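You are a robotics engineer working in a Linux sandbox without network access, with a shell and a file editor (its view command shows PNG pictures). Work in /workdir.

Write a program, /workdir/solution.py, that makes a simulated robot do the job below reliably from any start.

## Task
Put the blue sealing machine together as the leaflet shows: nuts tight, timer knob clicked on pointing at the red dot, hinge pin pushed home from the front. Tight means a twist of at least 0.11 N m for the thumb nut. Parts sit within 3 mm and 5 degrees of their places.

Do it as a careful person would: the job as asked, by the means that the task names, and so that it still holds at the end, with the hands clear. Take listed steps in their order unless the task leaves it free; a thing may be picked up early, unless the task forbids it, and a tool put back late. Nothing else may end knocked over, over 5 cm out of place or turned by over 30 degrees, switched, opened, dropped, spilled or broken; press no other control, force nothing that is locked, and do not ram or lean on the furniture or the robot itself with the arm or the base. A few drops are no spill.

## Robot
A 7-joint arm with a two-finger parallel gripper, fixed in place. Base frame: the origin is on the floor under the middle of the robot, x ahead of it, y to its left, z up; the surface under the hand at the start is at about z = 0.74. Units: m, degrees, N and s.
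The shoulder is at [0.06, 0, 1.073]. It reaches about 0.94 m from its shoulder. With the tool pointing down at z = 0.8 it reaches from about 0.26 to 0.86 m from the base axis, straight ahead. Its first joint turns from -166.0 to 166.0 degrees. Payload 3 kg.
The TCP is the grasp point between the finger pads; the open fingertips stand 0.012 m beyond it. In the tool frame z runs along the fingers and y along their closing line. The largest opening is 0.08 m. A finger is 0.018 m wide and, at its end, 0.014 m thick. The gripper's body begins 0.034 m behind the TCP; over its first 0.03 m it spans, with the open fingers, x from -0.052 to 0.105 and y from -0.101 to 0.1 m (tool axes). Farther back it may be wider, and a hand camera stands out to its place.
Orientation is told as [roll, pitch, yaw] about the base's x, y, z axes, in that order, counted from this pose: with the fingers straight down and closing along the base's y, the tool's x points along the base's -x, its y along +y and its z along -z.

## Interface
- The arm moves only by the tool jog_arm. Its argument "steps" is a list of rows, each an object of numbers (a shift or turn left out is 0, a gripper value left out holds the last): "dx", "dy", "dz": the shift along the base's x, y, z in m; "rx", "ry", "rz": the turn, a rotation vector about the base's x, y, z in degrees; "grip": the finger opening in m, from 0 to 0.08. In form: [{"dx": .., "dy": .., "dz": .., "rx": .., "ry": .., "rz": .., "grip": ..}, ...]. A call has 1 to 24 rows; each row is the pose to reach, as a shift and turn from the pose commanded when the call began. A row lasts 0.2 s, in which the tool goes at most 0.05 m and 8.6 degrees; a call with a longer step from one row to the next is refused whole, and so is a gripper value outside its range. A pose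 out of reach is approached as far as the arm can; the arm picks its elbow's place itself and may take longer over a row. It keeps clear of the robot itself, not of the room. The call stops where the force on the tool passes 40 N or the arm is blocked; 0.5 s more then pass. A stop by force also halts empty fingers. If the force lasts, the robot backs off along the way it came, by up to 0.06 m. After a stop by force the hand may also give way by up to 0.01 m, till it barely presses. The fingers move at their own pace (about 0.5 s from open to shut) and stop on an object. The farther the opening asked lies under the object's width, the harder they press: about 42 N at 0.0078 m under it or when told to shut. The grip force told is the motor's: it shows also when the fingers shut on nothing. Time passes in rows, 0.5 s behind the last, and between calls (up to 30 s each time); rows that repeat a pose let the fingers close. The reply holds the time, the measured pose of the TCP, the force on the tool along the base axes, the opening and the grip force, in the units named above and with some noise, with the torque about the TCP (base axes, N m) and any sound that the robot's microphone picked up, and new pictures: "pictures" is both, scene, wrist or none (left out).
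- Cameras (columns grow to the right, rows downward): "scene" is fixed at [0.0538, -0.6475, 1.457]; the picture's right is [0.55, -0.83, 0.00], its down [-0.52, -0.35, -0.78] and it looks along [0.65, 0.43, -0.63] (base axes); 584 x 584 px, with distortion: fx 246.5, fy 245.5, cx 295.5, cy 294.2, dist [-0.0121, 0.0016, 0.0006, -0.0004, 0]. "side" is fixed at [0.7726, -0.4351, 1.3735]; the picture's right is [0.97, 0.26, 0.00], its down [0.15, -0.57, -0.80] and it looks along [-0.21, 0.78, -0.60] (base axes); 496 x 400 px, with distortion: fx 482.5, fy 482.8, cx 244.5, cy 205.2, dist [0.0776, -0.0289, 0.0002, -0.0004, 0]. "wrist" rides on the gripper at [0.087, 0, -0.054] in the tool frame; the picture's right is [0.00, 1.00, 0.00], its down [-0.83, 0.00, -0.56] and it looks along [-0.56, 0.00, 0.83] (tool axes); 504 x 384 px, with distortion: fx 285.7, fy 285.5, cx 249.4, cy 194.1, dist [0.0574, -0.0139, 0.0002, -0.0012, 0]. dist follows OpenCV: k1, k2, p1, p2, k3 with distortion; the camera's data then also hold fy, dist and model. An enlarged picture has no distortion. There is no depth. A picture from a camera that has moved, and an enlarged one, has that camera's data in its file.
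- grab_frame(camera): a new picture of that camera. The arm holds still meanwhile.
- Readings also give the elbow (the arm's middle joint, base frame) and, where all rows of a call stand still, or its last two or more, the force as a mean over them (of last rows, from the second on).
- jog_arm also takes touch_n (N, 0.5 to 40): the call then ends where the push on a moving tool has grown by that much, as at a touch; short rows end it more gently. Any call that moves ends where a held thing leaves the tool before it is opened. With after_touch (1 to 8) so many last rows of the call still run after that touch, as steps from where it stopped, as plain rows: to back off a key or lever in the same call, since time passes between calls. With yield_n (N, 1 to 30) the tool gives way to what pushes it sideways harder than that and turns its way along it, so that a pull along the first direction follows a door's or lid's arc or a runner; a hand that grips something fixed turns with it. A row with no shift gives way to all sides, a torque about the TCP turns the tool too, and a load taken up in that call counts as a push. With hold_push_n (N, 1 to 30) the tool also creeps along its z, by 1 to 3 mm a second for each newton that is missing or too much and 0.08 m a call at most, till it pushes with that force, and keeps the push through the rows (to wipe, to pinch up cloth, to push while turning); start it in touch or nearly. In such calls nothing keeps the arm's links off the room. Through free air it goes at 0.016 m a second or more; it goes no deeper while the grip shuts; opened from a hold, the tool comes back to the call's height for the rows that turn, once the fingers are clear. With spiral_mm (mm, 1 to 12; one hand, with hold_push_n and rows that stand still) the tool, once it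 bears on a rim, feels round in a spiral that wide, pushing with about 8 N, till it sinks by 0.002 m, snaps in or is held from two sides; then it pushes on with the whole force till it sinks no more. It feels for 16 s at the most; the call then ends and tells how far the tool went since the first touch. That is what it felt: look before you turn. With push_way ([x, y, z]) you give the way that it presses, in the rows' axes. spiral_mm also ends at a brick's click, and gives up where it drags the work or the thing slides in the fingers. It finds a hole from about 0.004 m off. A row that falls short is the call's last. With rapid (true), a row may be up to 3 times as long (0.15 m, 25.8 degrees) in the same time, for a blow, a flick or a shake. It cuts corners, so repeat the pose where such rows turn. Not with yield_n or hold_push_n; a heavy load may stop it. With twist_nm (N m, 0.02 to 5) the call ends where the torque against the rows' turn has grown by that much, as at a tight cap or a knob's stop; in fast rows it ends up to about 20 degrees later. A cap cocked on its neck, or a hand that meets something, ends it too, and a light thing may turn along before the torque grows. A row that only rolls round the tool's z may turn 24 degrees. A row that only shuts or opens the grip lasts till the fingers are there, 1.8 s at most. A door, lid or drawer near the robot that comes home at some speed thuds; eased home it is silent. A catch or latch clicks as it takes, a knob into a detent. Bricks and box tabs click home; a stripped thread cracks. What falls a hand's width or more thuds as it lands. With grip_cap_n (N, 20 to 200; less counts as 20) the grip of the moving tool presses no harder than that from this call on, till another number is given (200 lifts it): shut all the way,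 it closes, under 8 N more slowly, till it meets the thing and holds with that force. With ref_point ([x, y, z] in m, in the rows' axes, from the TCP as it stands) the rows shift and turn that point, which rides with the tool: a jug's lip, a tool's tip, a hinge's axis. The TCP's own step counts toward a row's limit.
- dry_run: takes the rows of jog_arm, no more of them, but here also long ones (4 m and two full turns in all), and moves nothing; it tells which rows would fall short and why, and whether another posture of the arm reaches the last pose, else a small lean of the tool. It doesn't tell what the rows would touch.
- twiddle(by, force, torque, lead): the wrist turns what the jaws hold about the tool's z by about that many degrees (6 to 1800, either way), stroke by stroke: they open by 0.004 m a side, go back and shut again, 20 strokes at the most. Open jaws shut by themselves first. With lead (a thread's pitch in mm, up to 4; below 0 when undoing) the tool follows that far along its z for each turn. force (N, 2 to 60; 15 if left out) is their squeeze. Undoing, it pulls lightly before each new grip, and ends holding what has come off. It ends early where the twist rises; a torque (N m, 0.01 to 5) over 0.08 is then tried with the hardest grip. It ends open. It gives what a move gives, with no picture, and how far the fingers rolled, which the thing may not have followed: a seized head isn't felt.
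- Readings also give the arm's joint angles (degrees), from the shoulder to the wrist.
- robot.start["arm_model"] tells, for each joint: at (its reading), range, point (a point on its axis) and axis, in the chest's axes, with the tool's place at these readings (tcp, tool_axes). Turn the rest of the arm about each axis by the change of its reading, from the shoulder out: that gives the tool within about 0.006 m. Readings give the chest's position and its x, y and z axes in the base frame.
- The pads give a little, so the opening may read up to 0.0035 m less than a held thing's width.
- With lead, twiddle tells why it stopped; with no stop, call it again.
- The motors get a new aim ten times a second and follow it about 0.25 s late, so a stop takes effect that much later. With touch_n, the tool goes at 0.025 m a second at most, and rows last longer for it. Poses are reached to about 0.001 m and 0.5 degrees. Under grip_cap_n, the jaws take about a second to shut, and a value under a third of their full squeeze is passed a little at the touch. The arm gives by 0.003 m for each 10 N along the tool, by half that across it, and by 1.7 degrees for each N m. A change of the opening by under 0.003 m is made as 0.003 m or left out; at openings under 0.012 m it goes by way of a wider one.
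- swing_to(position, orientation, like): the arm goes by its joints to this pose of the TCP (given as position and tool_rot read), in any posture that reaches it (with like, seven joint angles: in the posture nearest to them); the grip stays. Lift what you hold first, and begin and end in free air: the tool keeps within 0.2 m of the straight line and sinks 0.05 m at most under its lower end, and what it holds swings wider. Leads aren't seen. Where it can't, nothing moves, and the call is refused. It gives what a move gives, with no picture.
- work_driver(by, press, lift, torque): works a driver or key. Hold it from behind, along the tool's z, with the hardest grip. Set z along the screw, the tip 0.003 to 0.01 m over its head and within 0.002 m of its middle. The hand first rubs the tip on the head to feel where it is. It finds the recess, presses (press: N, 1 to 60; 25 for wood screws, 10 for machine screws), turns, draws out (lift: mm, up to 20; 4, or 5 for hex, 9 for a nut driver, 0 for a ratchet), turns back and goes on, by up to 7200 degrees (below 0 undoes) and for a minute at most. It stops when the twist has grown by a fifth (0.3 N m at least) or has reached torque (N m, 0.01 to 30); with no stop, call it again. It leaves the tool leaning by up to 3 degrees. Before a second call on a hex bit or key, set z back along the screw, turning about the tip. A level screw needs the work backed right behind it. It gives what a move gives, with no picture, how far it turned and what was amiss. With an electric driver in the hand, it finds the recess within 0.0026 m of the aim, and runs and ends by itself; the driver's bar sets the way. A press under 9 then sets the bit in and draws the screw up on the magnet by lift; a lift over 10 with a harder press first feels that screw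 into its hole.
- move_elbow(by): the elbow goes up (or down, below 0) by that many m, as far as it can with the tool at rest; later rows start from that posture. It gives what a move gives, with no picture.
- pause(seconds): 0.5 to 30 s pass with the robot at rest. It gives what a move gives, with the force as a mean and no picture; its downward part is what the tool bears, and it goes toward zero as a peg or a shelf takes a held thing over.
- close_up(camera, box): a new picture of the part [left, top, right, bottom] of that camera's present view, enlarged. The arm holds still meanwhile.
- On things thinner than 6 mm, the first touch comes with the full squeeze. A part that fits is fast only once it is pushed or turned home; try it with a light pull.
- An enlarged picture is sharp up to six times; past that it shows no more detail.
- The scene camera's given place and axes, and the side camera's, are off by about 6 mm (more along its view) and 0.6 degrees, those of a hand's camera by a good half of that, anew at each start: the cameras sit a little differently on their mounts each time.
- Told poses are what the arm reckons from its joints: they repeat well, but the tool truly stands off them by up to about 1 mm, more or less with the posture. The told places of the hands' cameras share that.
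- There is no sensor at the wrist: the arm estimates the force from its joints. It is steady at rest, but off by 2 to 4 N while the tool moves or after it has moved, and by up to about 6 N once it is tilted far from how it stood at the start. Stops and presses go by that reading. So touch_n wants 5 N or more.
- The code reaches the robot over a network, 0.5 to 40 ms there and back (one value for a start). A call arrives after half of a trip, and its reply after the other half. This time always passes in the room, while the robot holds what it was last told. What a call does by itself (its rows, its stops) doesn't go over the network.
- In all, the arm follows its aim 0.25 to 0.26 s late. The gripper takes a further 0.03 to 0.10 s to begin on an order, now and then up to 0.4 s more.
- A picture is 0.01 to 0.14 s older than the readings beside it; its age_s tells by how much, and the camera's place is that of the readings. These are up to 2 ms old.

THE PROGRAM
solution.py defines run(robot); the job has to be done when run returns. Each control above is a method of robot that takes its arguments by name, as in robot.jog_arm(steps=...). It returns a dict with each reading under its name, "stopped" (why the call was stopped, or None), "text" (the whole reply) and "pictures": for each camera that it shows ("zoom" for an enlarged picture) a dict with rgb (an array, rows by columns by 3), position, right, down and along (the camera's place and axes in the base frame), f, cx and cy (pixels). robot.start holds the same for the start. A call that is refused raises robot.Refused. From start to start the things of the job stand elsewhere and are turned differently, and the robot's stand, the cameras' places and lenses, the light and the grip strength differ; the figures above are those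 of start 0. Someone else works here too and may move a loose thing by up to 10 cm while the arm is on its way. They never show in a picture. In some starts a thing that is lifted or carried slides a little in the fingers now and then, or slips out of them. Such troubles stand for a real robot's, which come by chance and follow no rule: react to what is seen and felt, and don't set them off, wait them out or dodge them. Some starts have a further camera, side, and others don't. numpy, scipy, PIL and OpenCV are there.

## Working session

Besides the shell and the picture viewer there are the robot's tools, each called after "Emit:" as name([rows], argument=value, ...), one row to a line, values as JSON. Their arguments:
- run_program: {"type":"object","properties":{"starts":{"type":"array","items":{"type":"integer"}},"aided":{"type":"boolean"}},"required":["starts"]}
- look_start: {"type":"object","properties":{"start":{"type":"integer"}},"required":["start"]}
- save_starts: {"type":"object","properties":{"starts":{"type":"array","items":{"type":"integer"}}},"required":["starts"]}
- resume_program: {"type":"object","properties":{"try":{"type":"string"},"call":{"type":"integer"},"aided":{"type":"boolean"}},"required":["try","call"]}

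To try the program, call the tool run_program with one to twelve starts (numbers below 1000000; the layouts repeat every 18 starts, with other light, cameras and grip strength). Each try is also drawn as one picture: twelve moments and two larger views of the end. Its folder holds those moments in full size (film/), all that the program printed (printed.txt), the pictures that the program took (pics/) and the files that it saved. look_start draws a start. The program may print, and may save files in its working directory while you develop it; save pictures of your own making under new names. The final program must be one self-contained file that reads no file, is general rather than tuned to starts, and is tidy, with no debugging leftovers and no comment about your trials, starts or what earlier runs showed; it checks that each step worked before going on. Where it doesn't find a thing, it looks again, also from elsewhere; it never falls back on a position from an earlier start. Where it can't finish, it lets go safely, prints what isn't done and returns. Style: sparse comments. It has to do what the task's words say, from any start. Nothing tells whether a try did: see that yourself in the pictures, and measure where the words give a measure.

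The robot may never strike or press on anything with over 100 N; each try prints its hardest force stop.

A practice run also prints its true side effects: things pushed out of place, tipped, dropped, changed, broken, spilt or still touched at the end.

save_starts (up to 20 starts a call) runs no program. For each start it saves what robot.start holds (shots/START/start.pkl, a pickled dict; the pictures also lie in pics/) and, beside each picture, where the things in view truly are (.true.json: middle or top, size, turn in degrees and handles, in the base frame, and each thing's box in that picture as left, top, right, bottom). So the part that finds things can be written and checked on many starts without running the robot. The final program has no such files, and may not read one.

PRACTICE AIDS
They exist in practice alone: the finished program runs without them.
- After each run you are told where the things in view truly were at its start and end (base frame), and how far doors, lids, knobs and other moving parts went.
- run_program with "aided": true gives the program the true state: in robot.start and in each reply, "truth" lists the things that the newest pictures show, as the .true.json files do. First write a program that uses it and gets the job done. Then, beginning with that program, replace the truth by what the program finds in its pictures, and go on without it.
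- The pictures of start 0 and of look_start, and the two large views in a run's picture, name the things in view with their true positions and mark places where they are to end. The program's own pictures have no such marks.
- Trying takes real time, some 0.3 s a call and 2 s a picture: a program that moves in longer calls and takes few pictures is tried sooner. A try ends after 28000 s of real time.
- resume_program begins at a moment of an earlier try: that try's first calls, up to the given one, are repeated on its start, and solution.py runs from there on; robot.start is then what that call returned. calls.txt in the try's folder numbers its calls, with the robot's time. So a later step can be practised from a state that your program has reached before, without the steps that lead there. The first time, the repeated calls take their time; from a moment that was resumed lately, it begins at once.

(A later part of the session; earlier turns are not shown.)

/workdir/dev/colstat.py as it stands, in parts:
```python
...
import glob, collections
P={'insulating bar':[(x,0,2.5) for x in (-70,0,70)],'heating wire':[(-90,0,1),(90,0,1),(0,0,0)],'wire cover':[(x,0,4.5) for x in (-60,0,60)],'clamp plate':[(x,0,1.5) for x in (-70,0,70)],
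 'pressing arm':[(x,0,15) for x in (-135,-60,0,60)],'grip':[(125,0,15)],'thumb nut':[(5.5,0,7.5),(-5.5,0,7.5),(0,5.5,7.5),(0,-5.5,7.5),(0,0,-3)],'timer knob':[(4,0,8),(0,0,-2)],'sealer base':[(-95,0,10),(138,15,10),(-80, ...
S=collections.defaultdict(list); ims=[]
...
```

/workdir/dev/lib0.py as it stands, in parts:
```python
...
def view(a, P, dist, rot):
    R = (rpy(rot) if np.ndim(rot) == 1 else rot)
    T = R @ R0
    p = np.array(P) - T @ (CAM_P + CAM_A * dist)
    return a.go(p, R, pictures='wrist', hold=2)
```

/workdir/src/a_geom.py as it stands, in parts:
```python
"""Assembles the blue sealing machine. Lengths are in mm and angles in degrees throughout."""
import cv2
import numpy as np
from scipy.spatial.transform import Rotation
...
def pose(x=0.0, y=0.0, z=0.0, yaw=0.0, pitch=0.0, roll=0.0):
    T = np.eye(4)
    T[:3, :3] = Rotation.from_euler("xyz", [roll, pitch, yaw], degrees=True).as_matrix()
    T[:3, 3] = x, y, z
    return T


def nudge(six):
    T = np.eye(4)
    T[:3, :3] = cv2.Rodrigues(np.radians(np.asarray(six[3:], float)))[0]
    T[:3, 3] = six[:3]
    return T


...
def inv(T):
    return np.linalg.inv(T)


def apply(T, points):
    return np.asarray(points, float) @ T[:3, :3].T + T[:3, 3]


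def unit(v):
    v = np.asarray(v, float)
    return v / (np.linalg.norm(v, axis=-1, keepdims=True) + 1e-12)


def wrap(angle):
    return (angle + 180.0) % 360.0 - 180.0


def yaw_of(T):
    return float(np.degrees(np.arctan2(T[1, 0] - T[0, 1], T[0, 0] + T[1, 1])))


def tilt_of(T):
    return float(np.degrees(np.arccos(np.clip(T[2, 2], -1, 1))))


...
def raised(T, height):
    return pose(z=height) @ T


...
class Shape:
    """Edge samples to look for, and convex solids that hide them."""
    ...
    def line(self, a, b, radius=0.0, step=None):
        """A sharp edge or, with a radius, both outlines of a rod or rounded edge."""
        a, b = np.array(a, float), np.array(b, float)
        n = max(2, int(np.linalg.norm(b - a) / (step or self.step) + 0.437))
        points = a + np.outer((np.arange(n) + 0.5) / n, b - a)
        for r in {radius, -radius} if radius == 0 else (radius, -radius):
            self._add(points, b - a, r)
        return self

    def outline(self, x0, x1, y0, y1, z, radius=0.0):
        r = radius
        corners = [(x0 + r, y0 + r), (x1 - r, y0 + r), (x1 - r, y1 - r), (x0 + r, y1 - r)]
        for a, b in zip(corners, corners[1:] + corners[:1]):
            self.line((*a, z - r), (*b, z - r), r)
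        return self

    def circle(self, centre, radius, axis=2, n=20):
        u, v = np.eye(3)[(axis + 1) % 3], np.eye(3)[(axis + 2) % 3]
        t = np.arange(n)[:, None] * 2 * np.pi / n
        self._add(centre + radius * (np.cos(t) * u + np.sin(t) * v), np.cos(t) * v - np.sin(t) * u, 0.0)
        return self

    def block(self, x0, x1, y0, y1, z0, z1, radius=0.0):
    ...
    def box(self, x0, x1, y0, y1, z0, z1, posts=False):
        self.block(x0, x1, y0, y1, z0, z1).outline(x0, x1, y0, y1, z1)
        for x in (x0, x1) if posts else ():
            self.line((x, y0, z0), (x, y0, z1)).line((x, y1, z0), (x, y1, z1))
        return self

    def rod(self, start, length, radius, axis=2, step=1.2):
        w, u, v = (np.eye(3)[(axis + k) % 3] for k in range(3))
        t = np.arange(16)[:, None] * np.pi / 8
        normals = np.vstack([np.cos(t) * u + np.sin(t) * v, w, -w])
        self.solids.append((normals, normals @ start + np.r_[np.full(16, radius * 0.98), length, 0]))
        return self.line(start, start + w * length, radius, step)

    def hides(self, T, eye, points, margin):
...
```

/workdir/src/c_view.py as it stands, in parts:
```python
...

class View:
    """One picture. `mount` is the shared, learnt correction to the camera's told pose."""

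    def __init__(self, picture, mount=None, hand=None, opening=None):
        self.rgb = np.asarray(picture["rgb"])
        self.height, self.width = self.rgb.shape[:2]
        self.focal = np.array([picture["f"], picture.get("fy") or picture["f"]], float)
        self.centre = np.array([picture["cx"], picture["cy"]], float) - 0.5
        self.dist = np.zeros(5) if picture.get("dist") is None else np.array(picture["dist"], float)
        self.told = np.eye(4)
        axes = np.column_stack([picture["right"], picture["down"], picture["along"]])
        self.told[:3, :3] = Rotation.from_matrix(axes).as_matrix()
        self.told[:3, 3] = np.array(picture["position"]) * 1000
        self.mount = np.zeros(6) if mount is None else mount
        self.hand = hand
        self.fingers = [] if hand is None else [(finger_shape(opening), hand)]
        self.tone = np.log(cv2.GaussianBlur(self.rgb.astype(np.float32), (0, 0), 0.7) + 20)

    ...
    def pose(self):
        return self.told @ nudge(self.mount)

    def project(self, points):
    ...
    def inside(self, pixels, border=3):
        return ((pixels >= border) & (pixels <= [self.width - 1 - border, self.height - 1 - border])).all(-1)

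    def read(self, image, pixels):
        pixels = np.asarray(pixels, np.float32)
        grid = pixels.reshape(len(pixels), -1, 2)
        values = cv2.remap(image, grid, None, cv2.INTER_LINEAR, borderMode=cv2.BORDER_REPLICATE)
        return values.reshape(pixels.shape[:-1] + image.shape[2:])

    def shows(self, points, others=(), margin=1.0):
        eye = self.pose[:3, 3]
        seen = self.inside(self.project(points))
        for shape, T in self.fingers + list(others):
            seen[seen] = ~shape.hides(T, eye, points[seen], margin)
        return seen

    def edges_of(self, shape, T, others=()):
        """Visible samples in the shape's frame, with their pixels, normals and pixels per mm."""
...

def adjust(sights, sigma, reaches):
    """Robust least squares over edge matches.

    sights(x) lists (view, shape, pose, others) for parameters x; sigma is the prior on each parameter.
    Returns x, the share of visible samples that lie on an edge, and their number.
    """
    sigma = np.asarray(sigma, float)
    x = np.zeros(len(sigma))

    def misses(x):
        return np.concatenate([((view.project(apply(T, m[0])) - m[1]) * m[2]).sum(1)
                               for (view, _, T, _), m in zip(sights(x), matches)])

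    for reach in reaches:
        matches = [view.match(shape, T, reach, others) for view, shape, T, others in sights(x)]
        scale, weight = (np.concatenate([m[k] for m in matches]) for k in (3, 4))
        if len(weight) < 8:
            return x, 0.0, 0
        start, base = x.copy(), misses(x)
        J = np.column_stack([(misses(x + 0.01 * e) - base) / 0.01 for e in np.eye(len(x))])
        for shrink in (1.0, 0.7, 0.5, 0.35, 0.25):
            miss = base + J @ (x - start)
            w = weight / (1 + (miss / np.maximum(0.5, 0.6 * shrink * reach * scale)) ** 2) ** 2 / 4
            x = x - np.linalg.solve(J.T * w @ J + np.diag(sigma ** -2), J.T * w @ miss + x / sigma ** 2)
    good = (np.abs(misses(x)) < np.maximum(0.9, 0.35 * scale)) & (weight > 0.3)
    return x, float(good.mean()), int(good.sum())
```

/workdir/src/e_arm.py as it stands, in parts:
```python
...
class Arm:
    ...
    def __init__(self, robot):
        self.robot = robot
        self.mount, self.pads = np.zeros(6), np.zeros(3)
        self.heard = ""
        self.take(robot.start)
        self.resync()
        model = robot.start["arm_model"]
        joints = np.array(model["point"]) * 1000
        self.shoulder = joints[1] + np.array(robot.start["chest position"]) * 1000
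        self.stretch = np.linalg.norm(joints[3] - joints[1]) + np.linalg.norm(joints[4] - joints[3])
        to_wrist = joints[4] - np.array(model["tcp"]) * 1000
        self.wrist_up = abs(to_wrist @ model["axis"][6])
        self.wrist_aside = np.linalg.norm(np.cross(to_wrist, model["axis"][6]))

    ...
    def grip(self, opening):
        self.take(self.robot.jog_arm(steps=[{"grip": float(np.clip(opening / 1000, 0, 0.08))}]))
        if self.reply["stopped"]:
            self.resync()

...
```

View /workdir/pics/m.png

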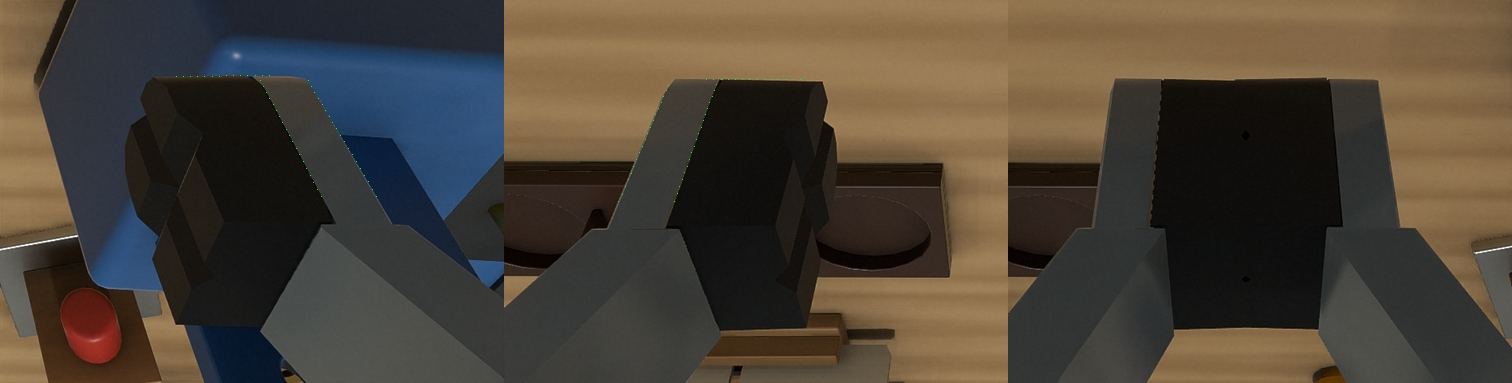

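```bash
cd /workdir && cat > src/b_parts.py <<'E'


# ---------------------------------------------------------------- the parts

def along(x0, x1, ys, z, n):
    return np.array([(x, y, z) for x in np.linspace(x0, x1, n) for y in ys])


def ring(radius, z, n=8):
    t = np.arange(n) * 2 * np.pi / n
    return np.c_[radius * np.cos(t), radius * np.sin(t), np.full(n, float(z))]


class Kind:
    """What a sort of thing looks like.

    seed is a colour, a point that shows it and a radius beyond which that colour mostly ends;
    probes are colours ("-" for any other) with points that show them; fold is the turn that
    changes nothing; grain is the search step in place and turn; lies are its resting poses.
    """

    def __init__(self, name, shape, seed, probes, fold, grain, lies):
        self.name, self.shape, self.seed, self.probes = name, shape, seed, probes
        self.fold, self.grain, self.lies = fold, grain, lies
        self.middle = (shape.points.min(0) + shape.points.max(0)) / 2
        self.size = np.ptp(shape.points, axis=0).max()


class Thing:
    def __init__(self, kind, T, merit=1.0):
        self.kind, self.pose, self.merit = kind, T, merit

    @property
    def middle(self):
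        return apply(self.pose, self.kind.middle)

    @property
    def body(self):
        return self.kind.shape, self.pose


BED, RAILS = 58.2, 12.0
STUDS = [(55, 25.5), (-55, -25.5), (-55, 25.5), (55, -25.5)]


def make_base():
    """Origin on the middle of the bed, x toward the knob, the front at -y."""
    s = Shape(4).block(-170.2, 129.8, -42.5, 42.5, -BED, -0.2, 4).outline(-170.2, 129.8, -42.5, 42.5, -0.2, 4)
    for k in (-1, 1):
        s.line((104 * k, -19.5, 0), (104 * k, 19.5, 0), step=2).line((-80, 37.7 * k, 0.35), (80, 37.7 * k, 0.35))
        s.rod((95 * k, 0, 1), 7, 2).circle((95 * k, 0, 13.9), 0.77, n=6)
        for j in (-1, 1):
            s.line((81 * k, 19.5 * j, 0), (104 * k, 19.5 * j, 0))
            s.line((80.25 * k, 20.4 * j, 0.35), (80.25 * k, 37.7 * j, 0.35), step=2)
        s.box(-161.8, -128.3, 14.7 * k, 20.55 * k, 0, 38.9, posts=True)
        s.circle((-145, 14.7 * k, 28), 3.7, 1, 12).circle((-145, 20.55 * k, 28), 3.7, 1, 12)
    for x, y in STUDS:
        s.rod((x, y, 2), 11, 2.52)
    s.box(-131.7, -128, -14.7, 14.7, 0, 17.25).box(-162.2, -154.8, -14.7, 14.7, 0, 17.25)
    s.circle((96.5, -29, 0), 2.2, n=14).rod((111, -29, 0), 6, 2.95).circle((111, -29, 10.3), 1.76, n=10)
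    probes = [("blue", along(-120, 118, (-25, 0, 25), 0, 2)), ("blue", along(-163, -95, (-30, 0, 30), 0, 4)),
              ("-blue", along(-74, 74, (-31, 0, 31), 0, 4)), ("dark", along(-72, 72, (-32, 32), 0, 2)),
              ("-blue", along(-150, 110, (-58, 58), 0, 5))]
    return Kind("base", s, ("dark", (0, -29, 0), None), probes, 360, (5, 3), [pose(z=BED)])


def strip(length, width, height, holes, bore):
    s = Shape(3).box(-length, length, -width, width, 0, height).outline(-length, length, -width, width, 0)
    return s.circle((holes, 0, height), bore).circle((-holes, 0, height), bore)


def make_bar():
    probes = [("pale", along(-86, 86, (0,), 5, 4)), ("pale", along(-100, 100, (-4.5, 4.5), 4, 9)),
              ("-pale", along(-90, 90, (-14, 14), 3, 6)), ("-pale", along(-111, 111, (0,), 3, 2))]
    return Kind("insulating bar", strip(103, 7, 5, 95, 2.6), ("pale", (0, 0, 5), 20), probes, 180, (3, 2),
                [pose(), pose(z=7, roll=90)])


def make_wire():
    s = Shape(3).box(-103, -87.3, -5.9, 5.9, 0, 1.8).box(87.3, 103, -5.9, 5.9, 0, 1.8)
    s.box(-87.3, 87.3, -2.45, 2.45, 0, 1.2).circle((95, 0, 1.8), 2.7).circle((-95, 0, 1.8), 2.7)
    probes = [("grey", along(-89, 89, (0,), 1, 4)), ("grey", along(-80, 80, (0,), 1, 12)),
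              ("grey", along(-95, 95, (-4.2, 4.2), 1.5, 2)), ("-grey", along(-75, 75, (-6,), 1, 8)),
              ("-grey", along(-75, 75, (6,), 1, 8)), ("-grey", along(-109, 109, (0,), 1, 2))]
    return Kind("heating wire", s, ("grey", (0, 0, 1), 10), probes, 180, (2, 1), [pose()])


def make_cover():
    s = Shape(3).box(-80, 80, -9.15, 9.15, 0, 8.8)
    s.box(-80, 80, 9.15, 19.5, 0, 1.1).box(-80, 80, -19.5, -9.15, 0, 1.1)
    probes = [("tan", along(-72, 72, (0,), 8, 4)), ("tan", along(-75, 75, (-15, 0, 15), 2, 9)),
              ("-tan", along(-70, 70, (-26, 26), 1, 6)), ("-tan", along(-89, 89, (-12, 0, 12), 4, 2))]
    return Kind("wire cover", s, ("tan", (0, 0, 8), None), probes, 180, (4, 3), [pose()])


def make_plate():
    probes = [("dark", along(-72, 72, (0,), 3, 4)), ("dark", along(-76, 76, (-8.5, 8.5), 3, 8)),
              ("-dark", along(-70, 70, (-18, 18), 2, 6)), ("-dark", along(-87, 87, (-6, 6), 2, 2))]
    return Kind("clamp plate", strip(80, 12, 3, 55, 3.2), ("dark", (0, 0, 3), 30), probes, 180, (3, 3), [pose()])


def make_nut():
    s = Shape().rod((0, 0, 4), 11, 8.82).rod((0, 0, 0), 4, 6.5)
    s.circle((0, 0, 15), 8.82, n=36).circle((0, 0, 4), 8.82, n=36).circle((0, 0, 0), 6.5, n=24)
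    s.circle((0, 0, 15), 2.8).circle((0, 0, 0), 2.8)
    probes = [("brass", ring(6.3, 14)), ("brass", ring(6, 6)), ("-brass", ring(16, 8))]
    return Kind("thumb nut", s, ("brass", (5.5, 0, 13), 22), probes, 0, (1.5, 15), [pose()])


def make_knob():
    """The pointer runs along -x."""
    s = Shape(1).rod((0, 0, 0), 15, 9.45).circle((0, 0, 17), 7.9, n=24)
    s.circle((0, 0, 15), 9.45, n=36).circle((0, 0, 0), 9.45, n=36).outline(-8.2, 0, -1.05, 1.05, 17.1)
    probes = [("black", ring(6.5, 15)), ("black", ring(6.5, 3)), ("-black", ring(17, 9)),
              ("light", along(-6.5, -2, (0,), 17.1, 3))]
    return Kind("timer knob", s, ("black", (4.5, 0, 14), 22), probes, 360, (1.5, 15), [pose()])


def make_lever():
    """Origin on the hinge axis, x toward the black grip."""
    s = Shape(4).box(-17, 17, -14, 14, -10.5, 10, posts=True).outline(-17, 17, -14, 14, -10.5)
    s.circle((0, -14, 0), 3.5, 1, 12).circle((0, 14, 0), 3.5, 1, 12).block(-10, 10, -10, 10, -20, -10)
    for x0, x1, y, z, r in (17, 235, 13.9, 10, 2.4), (235, 290, 14.4, 10.9, 3.4):
        s.block(x0, x1, -y, y, -z, z, r).outline(x0, x1, -y, y, z, r).outline(x0, x1, -y, y, 2 * r - z, r)
    probes = [("blue", along(0, 220, (0,), 8, 4)), ("dark", along(243, 283, (-6, 6), 8, 3)),
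              ("blue", along(-11, 228, (-9, 9), 8, 8)), ("-blue", along(0, 220, (-26, 26), 4, 6))]
    return Kind("pressing arm", s, ("blue", (136, 0, 8), 40), probes, 360, (4, 2), [pose(z=20)])


def make_pin():
    """Origin under the head, x toward the tip."""
    s = Shape().rod((-13.5, 0, 0), 12, 8, 0, 0.8).rod((0, 0, 0), 39, 3, 0).circle((45.3, 0, 0), 0.9, 0, 6)
    s.circle((-14.4, 0, 0), 7.4, 0, 28).circle((-0.6, 0, 0), 7.4, 0, 28)
    probes = [("red", along(-12, -3, (-5, 0, 5), 3, 3)), ("-red", along(-22, 8, (-14, 14), 0, 3))]
    return Kind("hinge pin", s, ("red", (-7.5, 0, 3), 20), probes, 360, (2, 12), [pose(z=8, pitch=7.5)])


def make_holder():
    """The pin's block, in the frame of the pin that it holds."""
    s = Shape(2).box(1, 31, -16, 16, -24, 15, posts=True).box(-14.3, 46, -25, 25, -27, -24)
    s.rod((-13.5, 0, 0), 12, 8, 0).circle((-14.4, 0, 0), 7.4, 0).rod((31, 0, 0), 8, 3, 0)
    probes = [("red", along(-12, -6, (-4, 0, 4), 5, 2)), ("-red", along(6, 26, (-11, 0, 11), 15, 3)),
              ("-grey", along(6, 26, (-11, 0, 11), 15, 3)), ("grey", along(-10, 42, (-21, 21), -24, 4))]
    return Kind("pin block", s, ("red", (-9, 0, 5), 20), probes, 360, (2, 8), [pose(z=27)])


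def make_leaflet():
    """Origin on the middle of the lower edge, y pointing behind it."""
    top = np.array([0, 151, 265])
    s = Shape(8).line((-211, 0, 1), (211, 0, 1)).line(top - (211, 0, 0), top + (211, 0, 0))
    s.line((-211, 0, 1), top - (211, 0, 0)).line((211, 0, 1), top + (211, 0, 0))
    normals = np.vstack([np.eye(3), -np.eye(3), unit([0, -265, 151])])
    s.solids.append((normals, np.array([211, 190, 265, 211, 0, 0, 0.0])))
    probes = [("pale", along(-204, 204, (3,), 6, 9)), ("pale", along(-204, 204, (20,), 36, 9)),
              ("-pale", along(-200, 200, (-10,), 0, 9)), ("pale", along(-204, 204, (50,), 88, 2)),
              ("-pale", along(-222, 222, (0, 8), 12, 2))]
    return Kind("leaflet", s, ("pale", (0, 3, 6), 25), probes, 360, (5, 2), [pose()])


BASE, BAR, WIRE, COVER, PLATE = make_base(), make_bar(), make_wire(), make_cover(), make_plate()
NUT, KNOB, LEVER, PIN = make_nut(), make_knob(), make_lever(), make_pin()
HOLDER, LEAFLET = make_holder(), make_leaflet()
E
cat > src/d_find.py <<'E'


# ---------------------------------------------------------------- finding things

def hues(rgb):
    level = np.log(cv2.GaussianBlur(np.asarray(rgb, np.float32), (0, 0), 0.6) + 4)
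    return np.dstack([level[..., 0] - level[..., 1], level[..., 1] - level[..., 2], level[..., 1]])


def wood_of(views):
    """The table's colour, against which all others are judged."""
    pixels = np.vstack([hues(view.rgb).reshape(-1, 3)[::7] for view in views])
    wood = pixels[(pixels[:, 0] > 0.08) & (pixels[:, 1] > 0.18)]
    wood = wood if len(wood) else pixels
    return np.r_[np.median(wood[:, :2], axis=0), np.percentile(wood[:, 2], 75)]


def ramp(value, low, high):
    return np.clip((value - low) / (high - low), 0, 1)


def colour_maps(rgb, wood):
    warm, yellow, light = np.moveaxis(hues(rgb) - np.float32(wood), 2, 0)
    grey = ramp(warm + yellow, -0.18, -0.34) * ramp(warm + yellow, -1.05, -0.85) * ramp(warm, 0.2, 0.05)
    return {
        "blue": ramp(warm + yellow, -0.85, -1.05) * ramp(yellow, -0.45, -0.55),
        "grey": grey,
        "pale": grey * ramp(light, -1.1, -0.7),
        "dark": grey * ramp(light, -0.2, -0.55),
        "black": ramp(light, -0.85, -1.25) * ramp(yellow, -0.08, -0.18) * ramp(warm + yellow, -0.95, -0.75),
        "light": ramp(light - cv2.erode(light, np.ones((9, 9))), 0.2, 1.0) * ramp(warm + yellow, -0.1, -0.3),
        "tan": ramp(cv2.blur(warm + yellow, (3, 3)), 0.06, 0.17) * ramp(yellow, 0.6, 0.4),
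        "brass": ramp(yellow, 0.2, 0.4) * ramp(warm, -0.3, -0.2) * ramp(yellow - warm, 0.15, 0.3),
        "red": ramp(warm - yellow, 0.3, 0.5) * ramp(warm, 0.2, 0.4),
    }


def pick_pixels(image, pixels, *layer):
    height, width = image.shape[-2:]
    rows, columns = (pixels[..., 1] + 0.5).clip(0, height - 1), (pixels[..., 0] + 0.5).clip(0, width - 1)
    return image[(*layer, rows.astype(int), columns.astype(int))]


def tint(view, colour, points):
    """How well the picture shows a colour at these points: 0.5 where it can't tell."""
    pixels = view.project(points)
    value = pick_pixels(view.colours[colour.lstrip("-")], pixels)
    known = view.inside(pixels, 1) & pick_pixels(view.clear, pixels)
    return np.where(known, 1 - value if colour[0] == "-" else value, 0.5)


def colour_merit(view, kind, T, others=()):
    merit = 1.0
    for colour, local in kind.probes:
        points = apply(T, local)
        seen = view.shows(points, others, -1)
        if colour[0] == "-" or kind is HOLDER:
            seen &= ~kind.shape.hides(T, view.pose[:3, 3], points, -1 if kind is HOLDER else 1)
        merit *= (tint(view, colour, points[seen]).sum() + 0.4) / (seen.sum() + 0.5)
    return merit


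def spot(view, kind, lie, around, radius, count):
    """Poses near a point, resting as `lie`, whose colours agree best with the picture."""
    colour, anchor, extent = kind.seed
    anchor = apply(lie, anchor)
    grid = np.mgrid[-radius:radius:kind.grain[0], -radius:radius:kind.grain[0]].reshape(2, -1).T
    grid = grid[np.hypot(*grid.T) <= radius] + around[:2]
    seeds = np.c_[grid, np.full(len(grid), anchor[2])]
    seeds = seeds[tint(view, colour, seeds) > 0.5]
    if extent:
        seeds = seeds[tint(view, colour, seeds[:, None] + ring(extent, 0, 12)).mean(1) < 0.62]
    yaws = np.arange(0, 360 if 5 < tilt_of(lie) < 175 else kind.fold or 1, kind.grain[1])
    turns = Rotation.from_euler("z", yaws[:, None], degrees=True).as_matrix()
    at, turn = (index.ravel() for index in np.indices((len(seeds), len(yaws))))
    merit = np.ones(len(at))
    for colour, local in kind.probes:
        offsets = (apply(lie, local) - anchor) @ turns.transpose(0, 2, 1)
        merit *= np.concatenate([tint(view, colour, seeds[a, None] + offsets[t]).mean(1)
                                 for a, t in zip(*(np.array_split(i, len(at) // 20000 + 1) for i in (at, turn)))])
        keep = np.argsort(-merit, kind="stable")[:max(3000, len(merit) // 6)]
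        keep = keep[merit[keep] > 0.08]
        at, turn, merit = at[keep], turn[keep], merit[keep]
    found = []
    while len(at) and len(found) < count:
        found.append(pose(*seeds[at[0]], yaws[turn[0]]) @ pose(*-anchor) @ lie)
        apart = np.abs(wrap((yaws[turn] - yaws[turn[0]]) * 360 / (kind.fold or 360)))
        keep = (np.linalg.norm(seeds[at] - seeds[at[0]], axis=1) > 10 + kind.size / 20) | (apart > 30)
        at, turn = at[keep], turn[keep]
    return found


def scan(view, shape, place, sigma, others=()):
    """The parameters of place(), within a few sigma, that lay most of a shape's edges on the picture's."""
    best = np.zeros((1, len(sigma)))
    local, pixels, normals, scale = view.edges_of(shape, place(best[0]), others)
    if len(local) < 8:
        return best[0]
    J = np.stack([view.project(apply(place(0.1 * e), local)) - pixels for e in np.eye(len(sigma))]) / 0.1
    facing = np.round(np.arctan2(normals[:, 1], normals[:, 0]) * 8 / np.pi).astype(int) % 8
    random = np.random.default_rng(0)
    for spread in (1.0, 0.35, 0.12):
        blur = max(0.6, 0.2 * spread * max(sigma[:2]) * np.median(scale))
        maps = np.stack([cv2.GaussianBlur(layer, (0, 0), blur) for layer in view.edges])
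        tries = (best[:, None] + random.normal(size=(len(best), 2400 // len(best), len(sigma))) * sigma * spread)
        tries = np.vstack([best, *tries])
        merit = pick_pixels(maps, pixels + np.tensordot(tries, J, 1), facing).mean(1)
        best = tries[np.argsort(-merit * (1 - 0.006 * ((tries / sigma) ** 2).sum(1)))[:24]]
    return best[0]


def locate(views, kind, T, sigma, others=(), pivot=None):
    """Fits a pose near T; sigma bounds its shifts and turns about the pivot.

    Returns the pose and the share of the edges in view that were found.
    """
    pivot = pose(*apply(T, kind.middle), yaw_of(T)) if pivot is None else pivot
    held, sigma = inv(pivot) @ T, np.asarray(sigma, float)

    def place(x):
        return pivot @ nudge(x) @ held

    start = scan(views[0], kind.shape, place, sigma, others)
    x, share, count = adjust(lambda x: [(view, kind.shape, place(x), others) for view in views],
                             sigma, (1.5, 0.8, 0.5), start)
    return place(x), share * min(1.0, count / 25)


def detect(view, kind, levels, around, radius, others=(), count=5):
    """Things of a kind that rest at one of these heights near a point, the likeliest first."""
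    things = []
    for lie in [raised(lie, level) for level in levels for lie in kind.lies]:
        for T in spot(view, kind, lie, around, radius, count):
            turn = 0.8 * kind.grain[1] if kind.fold or tilt_of(lie) % 180 else 0.01
            sigma = [1.5 + kind.size / 60, 1.5 + kind.size / 150, 1.5, 0.1, 0.1, turn]
            T, share = locate([view], kind, T, sigma, others)
            in_view = view.shows(apply(T, kind.shape.points), others).mean()
            things.append(Thing(kind, T, share * np.sqrt(colour_merit(view, kind, T, others) * min(1, in_view + 0.3))))
    return distinct(things)


def distinct(things):
    kept = []
    for thing in sorted(things, key=lambda t: -t.merit):
        if all(np.linalg.norm(thing.middle - other.middle) > 14 + thing.kind.size / 12 for other in kept):
            kept.append(thing)
    return kept
E
python - <<'E'
import re
p='/workdir/src/c_view.py'; s=open(p).read()
s=s.replace('''    """One picture. `mount` is the shared, learnt correction to the camera's told pose."""

    def __init__(self, picture, mount=None, hand=None, opening=None):''','''    def __init__(self, picture, camera, hand=None, opening=None):''')
s=s.replace('''class View:
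''','''class Camera:
    """What is learnt about a camera: the correction to its told pose, and how it shows the table."""

    def __init__(self):
        self.mount, self.wood = np.zeros(6), None


class View:
''')
s=s.replace('''        self.mount = np.zeros(6) if mount is None else mount
        self.hand = hand
''','''        self.camera, self.hand = camera, hand
''')
s=s.replace('''        return self.told @ nudge(self.mount)
''','''        return self.told @ nudge(self.camera.mount)

    @cached_property
    def colours(self):
        return colour_maps(self.rgb, wood_of([self]) if self.camera.wood is None else self.camera.wood)

    @cached_property
    def clear(self):
        """Which pixels the fingers leave free."""
        rows, columns = np.mgrid[2:self.height:4, 2:self.width:4]
        rays = (np.c_[columns.ravel(), rows.ravel()] - self.centre) / self.focal
        points = apply(self.pose, 200 * np.c_[rays, np.ones(len(rays))])
        free = np.ones(len(points), np.uint8)
        for shape, T in self.fingers:
            free[shape.hides(T, self.pose[:3, 3], points, 2.0)] = 0
        return cv2.resize(free.reshape(rows.shape), (self.width, self.height), interpolation=cv2.INTER_NEAREST) > 0

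    @cached_property
    def edges(self):
        """Thin edge strength for eight directions of the edge's normal."""
        dx, dy = (cv2.Sobel(self.tone, cv2.CV_32F, k, 1 - k, scale=1 / 8) for k in (1, 0))
        slopes = np.stack([np.linalg.norm(float(np.cos(t)) * dx + float(np.sin(t)) * dy, axis=2)
                           for t in np.arange(8) * np.pi / 8])
        slopes = np.maximum(slopes - np.roll(slopes, 4, axis=0), 0)
        return np.stack([(s / (cv2.dilate(s, np.ones((3, 3))) + 0.02)) ** 2 for s in slopes])
''')
s=s.replace("def adjust(sights, sigma, reaches):","def adjust(sights, sigma, reaches, start=None):").replace("    x = np.zeros(len(sigma))\n","    x = np.zeros(len(sigma)) if start is None else start\n")
s=s.replace("start, base = x.copy(), misses(x)","origin, base = x.copy(), misses(x)").replace("J @ (x - start)","J @ (x - origin)")
open(p,'w').write(s)
p='/workdir/src/a_geom.py'; s=open(p).read()
s=s.replace("import cv2\n","from functools import cached_property\n\nimport cv2\n",1).replace("for r in {radius, -radius} if radius == 0 else (radius, -radius):","for r in (radius, -radius) if radius else (0.0,):")
open(p,'w').write(s)
p='/workdir/src/e_arm.py'; s=open(p).read()
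s=s.replace("self.mount, self.pads = np.zeros(6), np.zeros(3)","self.camera, self.pads = Camera(), np.zeros(3)").replace("self.mount","self.camera")
open(p,'w').write(s)
E
cat > dev/lib.py <<'E'
import pickle, sys, glob, time
for f in sorted(glob.glob('/workdir/src/[a-y]*.py')): exec(compile(open(f).read(),f,'exec'))
np.set_printoptions(precision=2,suppress=True,linewidth=170)
def draw(v,items,sc=1,gain=1):
    im=cv2.resize(v.rgb[:,:,::-1].copy(),None,fx=sc,fy=sc,interpolation=cv2.INTER_CUBIC)
    if gain!=1: im=(255*(im/255.)**(1/gain)).astype(np.uint8)
    for it in items:
        _,px,_,_=v.edges_of(*it)
        for p in px:
            q=(p+0.5)*sc-0.5; im[int(round(q[1])),int(round(q[0]))]=(0,255,0)
    return im
def mont(ims,cols,fn='/workdir/pics/m.png'):
    h=max(i.shape[0] for i in ims); w=max(i.shape[1] for i in ims)
    W=np.zeros((h*((len(ims)+cols-1)//cols),w*cols,3),np.uint8)
    for k,i in enumerate(ims): W[k//cols*h:k//cols*h+i.shape[0],k%cols*w:k%cols*w+i.shape[1]]=i
    cv2.imwrite(fn,W)
TRUE={'sealer base':(BASE,pose(19.5,0,9.8)),'insulating bar':(BAR,pose(z=-2.5)),'heating wire':(WIRE,pose(z=-1)),'wire cover':(COVER,pose(z=-4.4)),'clamp plate':(PLATE,pose(z=-1.5)),
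 'thumb nut':(NUT,pose(z=-7.5)),'timer knob':(KNOB,pose(z=-8.5)),'pressing arm':(LEVER,pose(-136.5,0,5)),'pin block':(HOLDER,pose(0,0,6,90)@pose(-15.5)),'sealer leaflet':(LEAFLET,pose(0,-93,-133))}
def true_pose(t): return pose(*np.array(t['centre'])*1000,t['yaw'])@TRUE[t['name']][1]
E
cat > dev/testfind.py <<'E'
exec(open('/workdir/dev/lib.py').read())
names=sys.argv[1].split(','); bad=[]
for n in TRUE:
    if names!=['all'] and not any(k in n for k in names): continue
    kind=TRUE[n][0]; pos=[]; neg=[]; miss=[]; t0=time.time(); nv=0
    for f in sorted(glob.glob('runs/007*/log.pkl')):
        L=pickle.load(open(f,'rb')); cam=Camera()
        V=[(e['tag'],View(e['pic'],cam,e['hand'],e['opening'])) for e in L['log'] if e['tag'] not in('hand','scene')]
        cam.wood=wood_of([v for t,v in V[:3]])
        tr=[Thing(kind,true_pose(t)) for t in L['things'] if t['name']==n]; best=np.zeros((len(tr),2))
        for k,(tag,v) in enumerate(V):
            if tag!='survey' and tag not in n and not(tag=='rest' and kind in(BAR,WIRE,COVER,PLATE)): continue
            c=v.pose[:3,3]+v.pose[:3,2]*(740-v.pose[2,3])/v.pose[2,2]; nv+=1
            for th in detect(v,kind,[752 if kind in(BAR,WIRE,COVER,PLATE) else 740],c,400 if tag=='survey' else 200,count=8 if kind is NUT else 5):
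                d=[np.linalg.norm(th.middle-t.middle) for t in tr]; j=np.argmin(d)
                ok=d[j]<14 and (not kind.fold or abs(wrap((yaw_of(th.pose)-yaw_of(tr[j].pose))*360/kind.fold))<(15 if tag!='survey' or kind is not KNOB else 400))
                if ok: best[j,int(tag!='survey')]=max(best[j,int(tag!='survey')],th.merit)
                else: neg.append((round(th.merit,2),f[14:-8],k,round(d[j]),v,th))
        pos+=[(b,f[14:-8]) for b in best]
    neg.sort(key=lambda a:-a[0])
    print(n,f'{(time.time()-t0)/nv:.2f}s/view\n survey',[(float(round(b[0],2)),f) for b,f in sorted(pos,key=lambda a:a[0][0])[:6]],'\n near',[(float(round(b[1],2)),f) for b,f in sorted(pos,key=lambda a:a[0][1]) if b[1] or kind is not NUT][:6],'\n false',[(float(a[0]),*a[1:4]) for a in neg[:5]],flush=True)
    bad+=[draw(a[4],[a[5].body]) for a in neg[:1 if len(names)>2 or names==['all'] else 3]]
mont(bad,3)
E
export OMP_NUM_THREADS=1 OPENBLAS_NUM_THREADS=1; (timeout 570 python dev/testfind.py base,bar,heating,cover,plate > /tmp/a.txt 2>&1 &) ; timeout 570 python dev/testfind.py nut,knob,arm,block,leaflet; sleep 5; cat /tmp/a.txt
```

```text
thumb nut 0.23s/view
 survey [(0.2, '27'), (0.59, '20'), (0.82, '32'), (0.85, '19'), (0.85, '19'), (0.86, '28')] 
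 near [(0.16, '28'), (0.56, '27'), (0.67, '32'), (0.76, '19'), (0.78, '20'), (0.79, '19')] 
 false [(0.83, '28', 2, 14), (0.79, '28', 8, 14), (0.31, '34', 0, 241), (0.21, '19', 0, 258), (0.21, '29', 8, 181)]
timer knob 0.28s/view
 survey [(0.0, '19'), (0.0, '20'), (0.0, '27'), (0.0, '28'), (0.0, '29'), (0.0, '31')] 
 near [(0.0, '19'), (0.0, '27'), (0.0, '28'), (0.0, '31'), (0.0, '32'), (0.0, '7')] 
 false [(0.61, '31', 9, 1), (0.47, '27', 9, 6), (0.35, '31', 1, 497), (0.34, '20', 0, 201), (0.33, '20', 1, 504)]
pressing arm 0.37s/view
 survey [(0.66, '28'), (0.67, '34'), (0.73, '19'), (0.73, '20'), (0.75, '23'), (0.77, '31')] 
 near [(0.6, '32'), (0.68, '31'), (0.71, '29'), (0.76, '28'), (0.77, '20'), (0.79, '19')] 
 false [(0.8, '20', 2, 51), (0.76, '7', 2, 36), (0.74, '23', 2, 54), (0.72, '20', 2, 102), (0.7, '27', 0, 58)]
pin block 0.22s/view
 survey [(0.0, '27'), (0.61, '31'), (0.69, '19'), (0.69, '20'), (0.7, '7'), (0.74, '32')] 
 near [(0.43, '32'), (0.46, '28'), (0.53, '29'), (0.54, '31'), (0.58, '34'), (0.65, '20')] 
 false [(0.33, '27', 1, 431), (0.33, '29', 1, 490), (0.31, '19', 1, 430), (0.31, '27', 1, 506), (0.29, '28', 1, 499)]
sealer leaflet 0.33s/view
 survey [(0.0, '19'), (0.0, '23'), (0.0, '28'), (0.0, '29'), (0.21, '7'), (0.23, '34')] 
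 near [(0.0, '19'), (0.0, '20'), (0.0, '23'), (0.0, '27'), (0.0, '28'), (0.0, '29')] 
 false [(0.51, '23', 0, 449), (0.5, '20', 2, 785), (0.48, '27', 0, 418), (0.38, '34', 0, 448), (0.36, '34', 2, 599)]
sealer base 0.55s/view
 survey [(0.39, '29'), (0.44, '28'), (0.49, '20'), (0.51, '32'), (0.6, '7'), (0.6, '19')] 
 near [(0.29, '32'), (0.29, '29'), (0.31, '28'), (0.56, '34'), (0.6, '19'), (0.64, '31')] 
 false [(0.34, '31', 6, 42), (0.33, '31', 1, 41), (0.33, '31', 2, 41), (0.33, '34', 6, 39), (0.32, '27', 1, 36)]
```

```bash
cd /workdir && cp pics/m.png pics/m1.png; sleep 150; cat /tmp/a.txt
```

```text
sealer base 0.55s/view
 survey [(0.39, '29'), (0.44, '28'), (0.49, '20'), (0.51, '32'), (0.6, '7'), (0.6, '19')] 
 near [(0.29, '32'), (0.29, '29'), (0.31, '28'), (0.56, '34'), (0.6, '19'), (0.64, '31')] 
 false [(0.34, '31', 6, 42), (0.33, '31', 1, 41), (0.33, '31', 2, 41), (0.33, '34', 6, 39), (0.32, '27', 1, 36)]
insulating bar 0.80s/view
 survey [(0.65, '29'), (0.71, '27'), (0.71, '34'), (0.71, '23'), (0.72, '28'), (0.76, '32')] 
 near [(0.64, '28'), (0.81, '32'), (0.83, '31'), (0.83, '19'), (0.86, '29'), (0.86, '23')] 
 false [(0.62, '29', 1, 28), (0.58, '7', 2, 291), (0.54, '23', 1, 41), (0.54, '27', 0, 332), (0.53, '29', 2, 299)]
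heating wire 0.58s/view
 survey [(0.63, '19'), (0.72, '32'), (0.73, '28'), (0.78, '23'), (0.78, '20'), (0.8, '31')] 
 near [(0.6, '28'), (0.63, '32'), (0.66, '20'), (0.67, '29'), (0.8, '31'), (0.86, '23')] 
 false [(0.52, '20', 0, 841), (0.32, '28', 2, 332), (0.31, '7', 0, 897), (0.27, '20', 0, 263), (0.25, '19', 0, 912)]
wire cover 0.28s/view
 survey [(0.0, '28'), (0.53, '19'), (0.56, '32'), (0.58, '23'), (0.58, '29'), (0.62, '27')] 
 near [(0.51, '28'), (0.58, '23'), (0.63, '29'), (0.63, '32'), (0.65, '7'), (0.66, '31')] 
 false [(0.48, '27', 1, 40), (0.23, '20', 0, 854), (0.23, '28', 2, 13), (0.23, '29', 2, 15), (0.21, '28', 2, 26)]
clamp plate 0.33s/view
 survey [(0.68, '28'), (0.7, '19'), (0.75, '34'), (0.76, '20'), (0.78, '29'), (0.78, '23')] 
 near [(0.63, '29'), (0.64, '28'), (0.65, '32'), (0.69, '28'), (0.73, '32'), (0.74, '20')] 
 false [(0.65, '23', 1, 237), (0.64, '29', 1, 255), (0.59, '7', 1, 242), (0.56, '20', 1, 186), (0.53, '19', 1, 244)]
```

View /workdir/pics/m1.png

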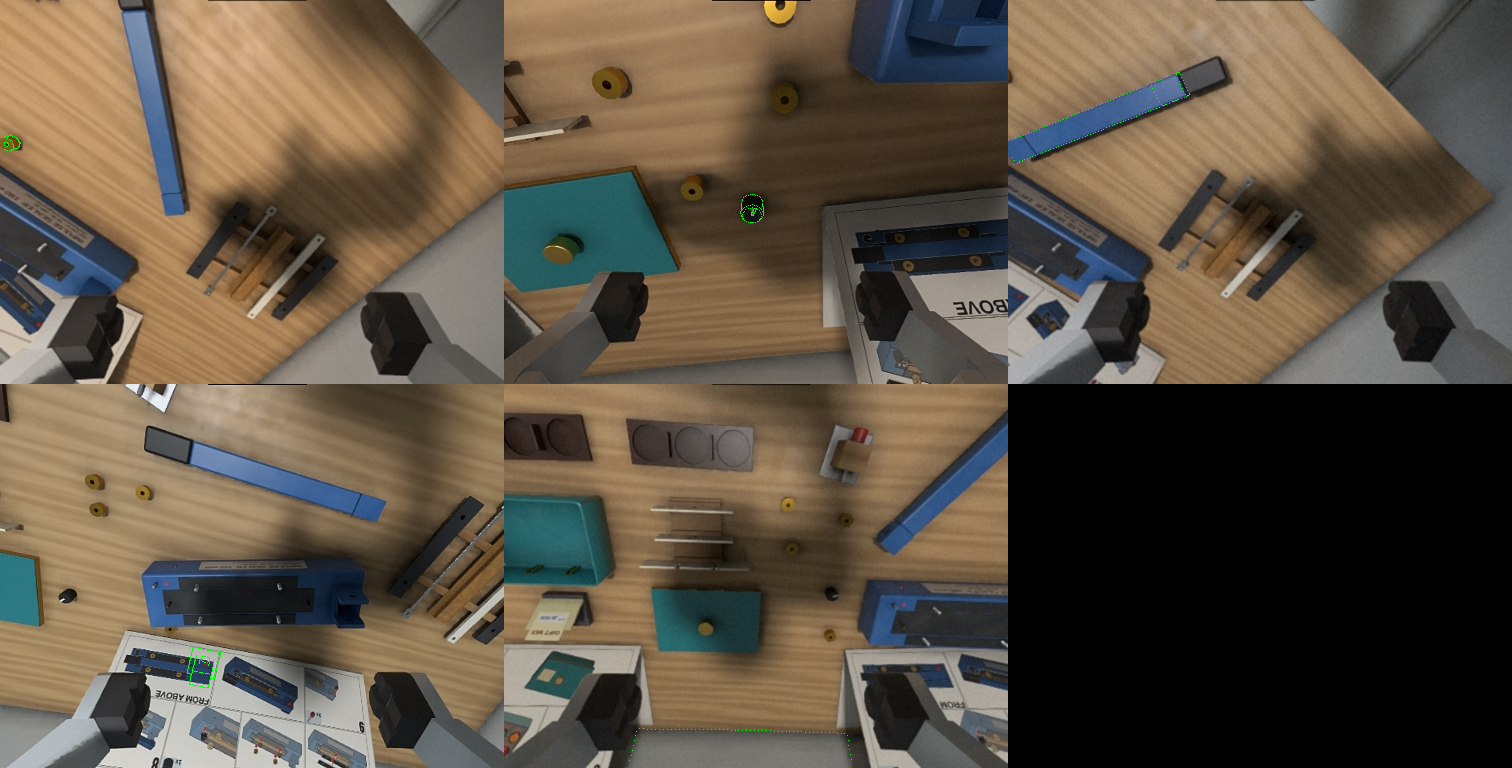

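```bash
cd /workdir && cat > /tmp/t.py <<'E'
exec(open('/workdir/dev/lib.py').read())
ims=[]
for s in (32,29,28):
    L=pickle.load(open(f'runs/007_start{s}/log.pkl','rb')); cam=Camera()
    V=[(e['tag'],View(e['pic'],cam,e['hand'],e['opening'])) for e in L['log'] if e['tag'] not in('hand','scene')]
    cam.wood=wood_of([v for t,v in V[:3]])
    T=[true_pose(t) for t in L['things'] if t['name']=='sealer base'][0]
    v=dict(V)['base']; th=detect(v,BASE,[740],T[:3,3],100)[0]
    print(s,th.merit,colour_merit(v,BASE,th.pose),[tint(v,c,apply(th.pose,p)).mean().round(2) for c,p in BASE.probes],(inv(T)@th.pose)[:3,3])
    ims.append(draw(v,[th.body],1.4))
    if s==28: 
        T=[true_pose(t) for t in L['things'] if t['name']=='sealer leaflet'][0]
        ims.append(draw(V[1][1],[(LEAFLET.shape,T)],1.4))
mont(ims,2)
S={}
for f in glob.glob('runs/007*/log.pkl'):
    for t in pickle.load(open(f,'rb'))['things']: S[t['name']]=t['size']
print({k:v for k,v in S.items() if k not in TRUE})
E
python /tmp/t.py
```

```text
32 0.2827537544053479 0.5360925402331781 [np.float32(0.83), np.float32(0.88), np.float32(1.0), np.float32(1.0), np.float32(0.95)] [4.08 0.99 1.65]
29 0.31260177950358614 0.4304581071995289 [np.float32(0.83), np.float32(0.92), np.float32(1.0), np.float32(1.0), np.float32(0.7)] [6.01 6.66 2.44]
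28 0.32086363580141697 0.49628352954603316 [np.float32(1.0), np.float32(0.88), np.float32(1.0), np.float32(1.0), np.float32(0.74)] [1.17 5.46 2.11]
{'hinge pin': [0.016, 0.016, 0.06], 'tartlet insert': [0.154, 0.05, 0.023], 'short divider': [0.105, 0.002, 0.026], 'parts rest': [0.19, 0.092, 0.012], 'long divider': [0.155, 0.002, 0.026], 'teal lid': [0.169, 0.119, 0.029], 'divider block': [0.07, 0.104, 0.013]}
```

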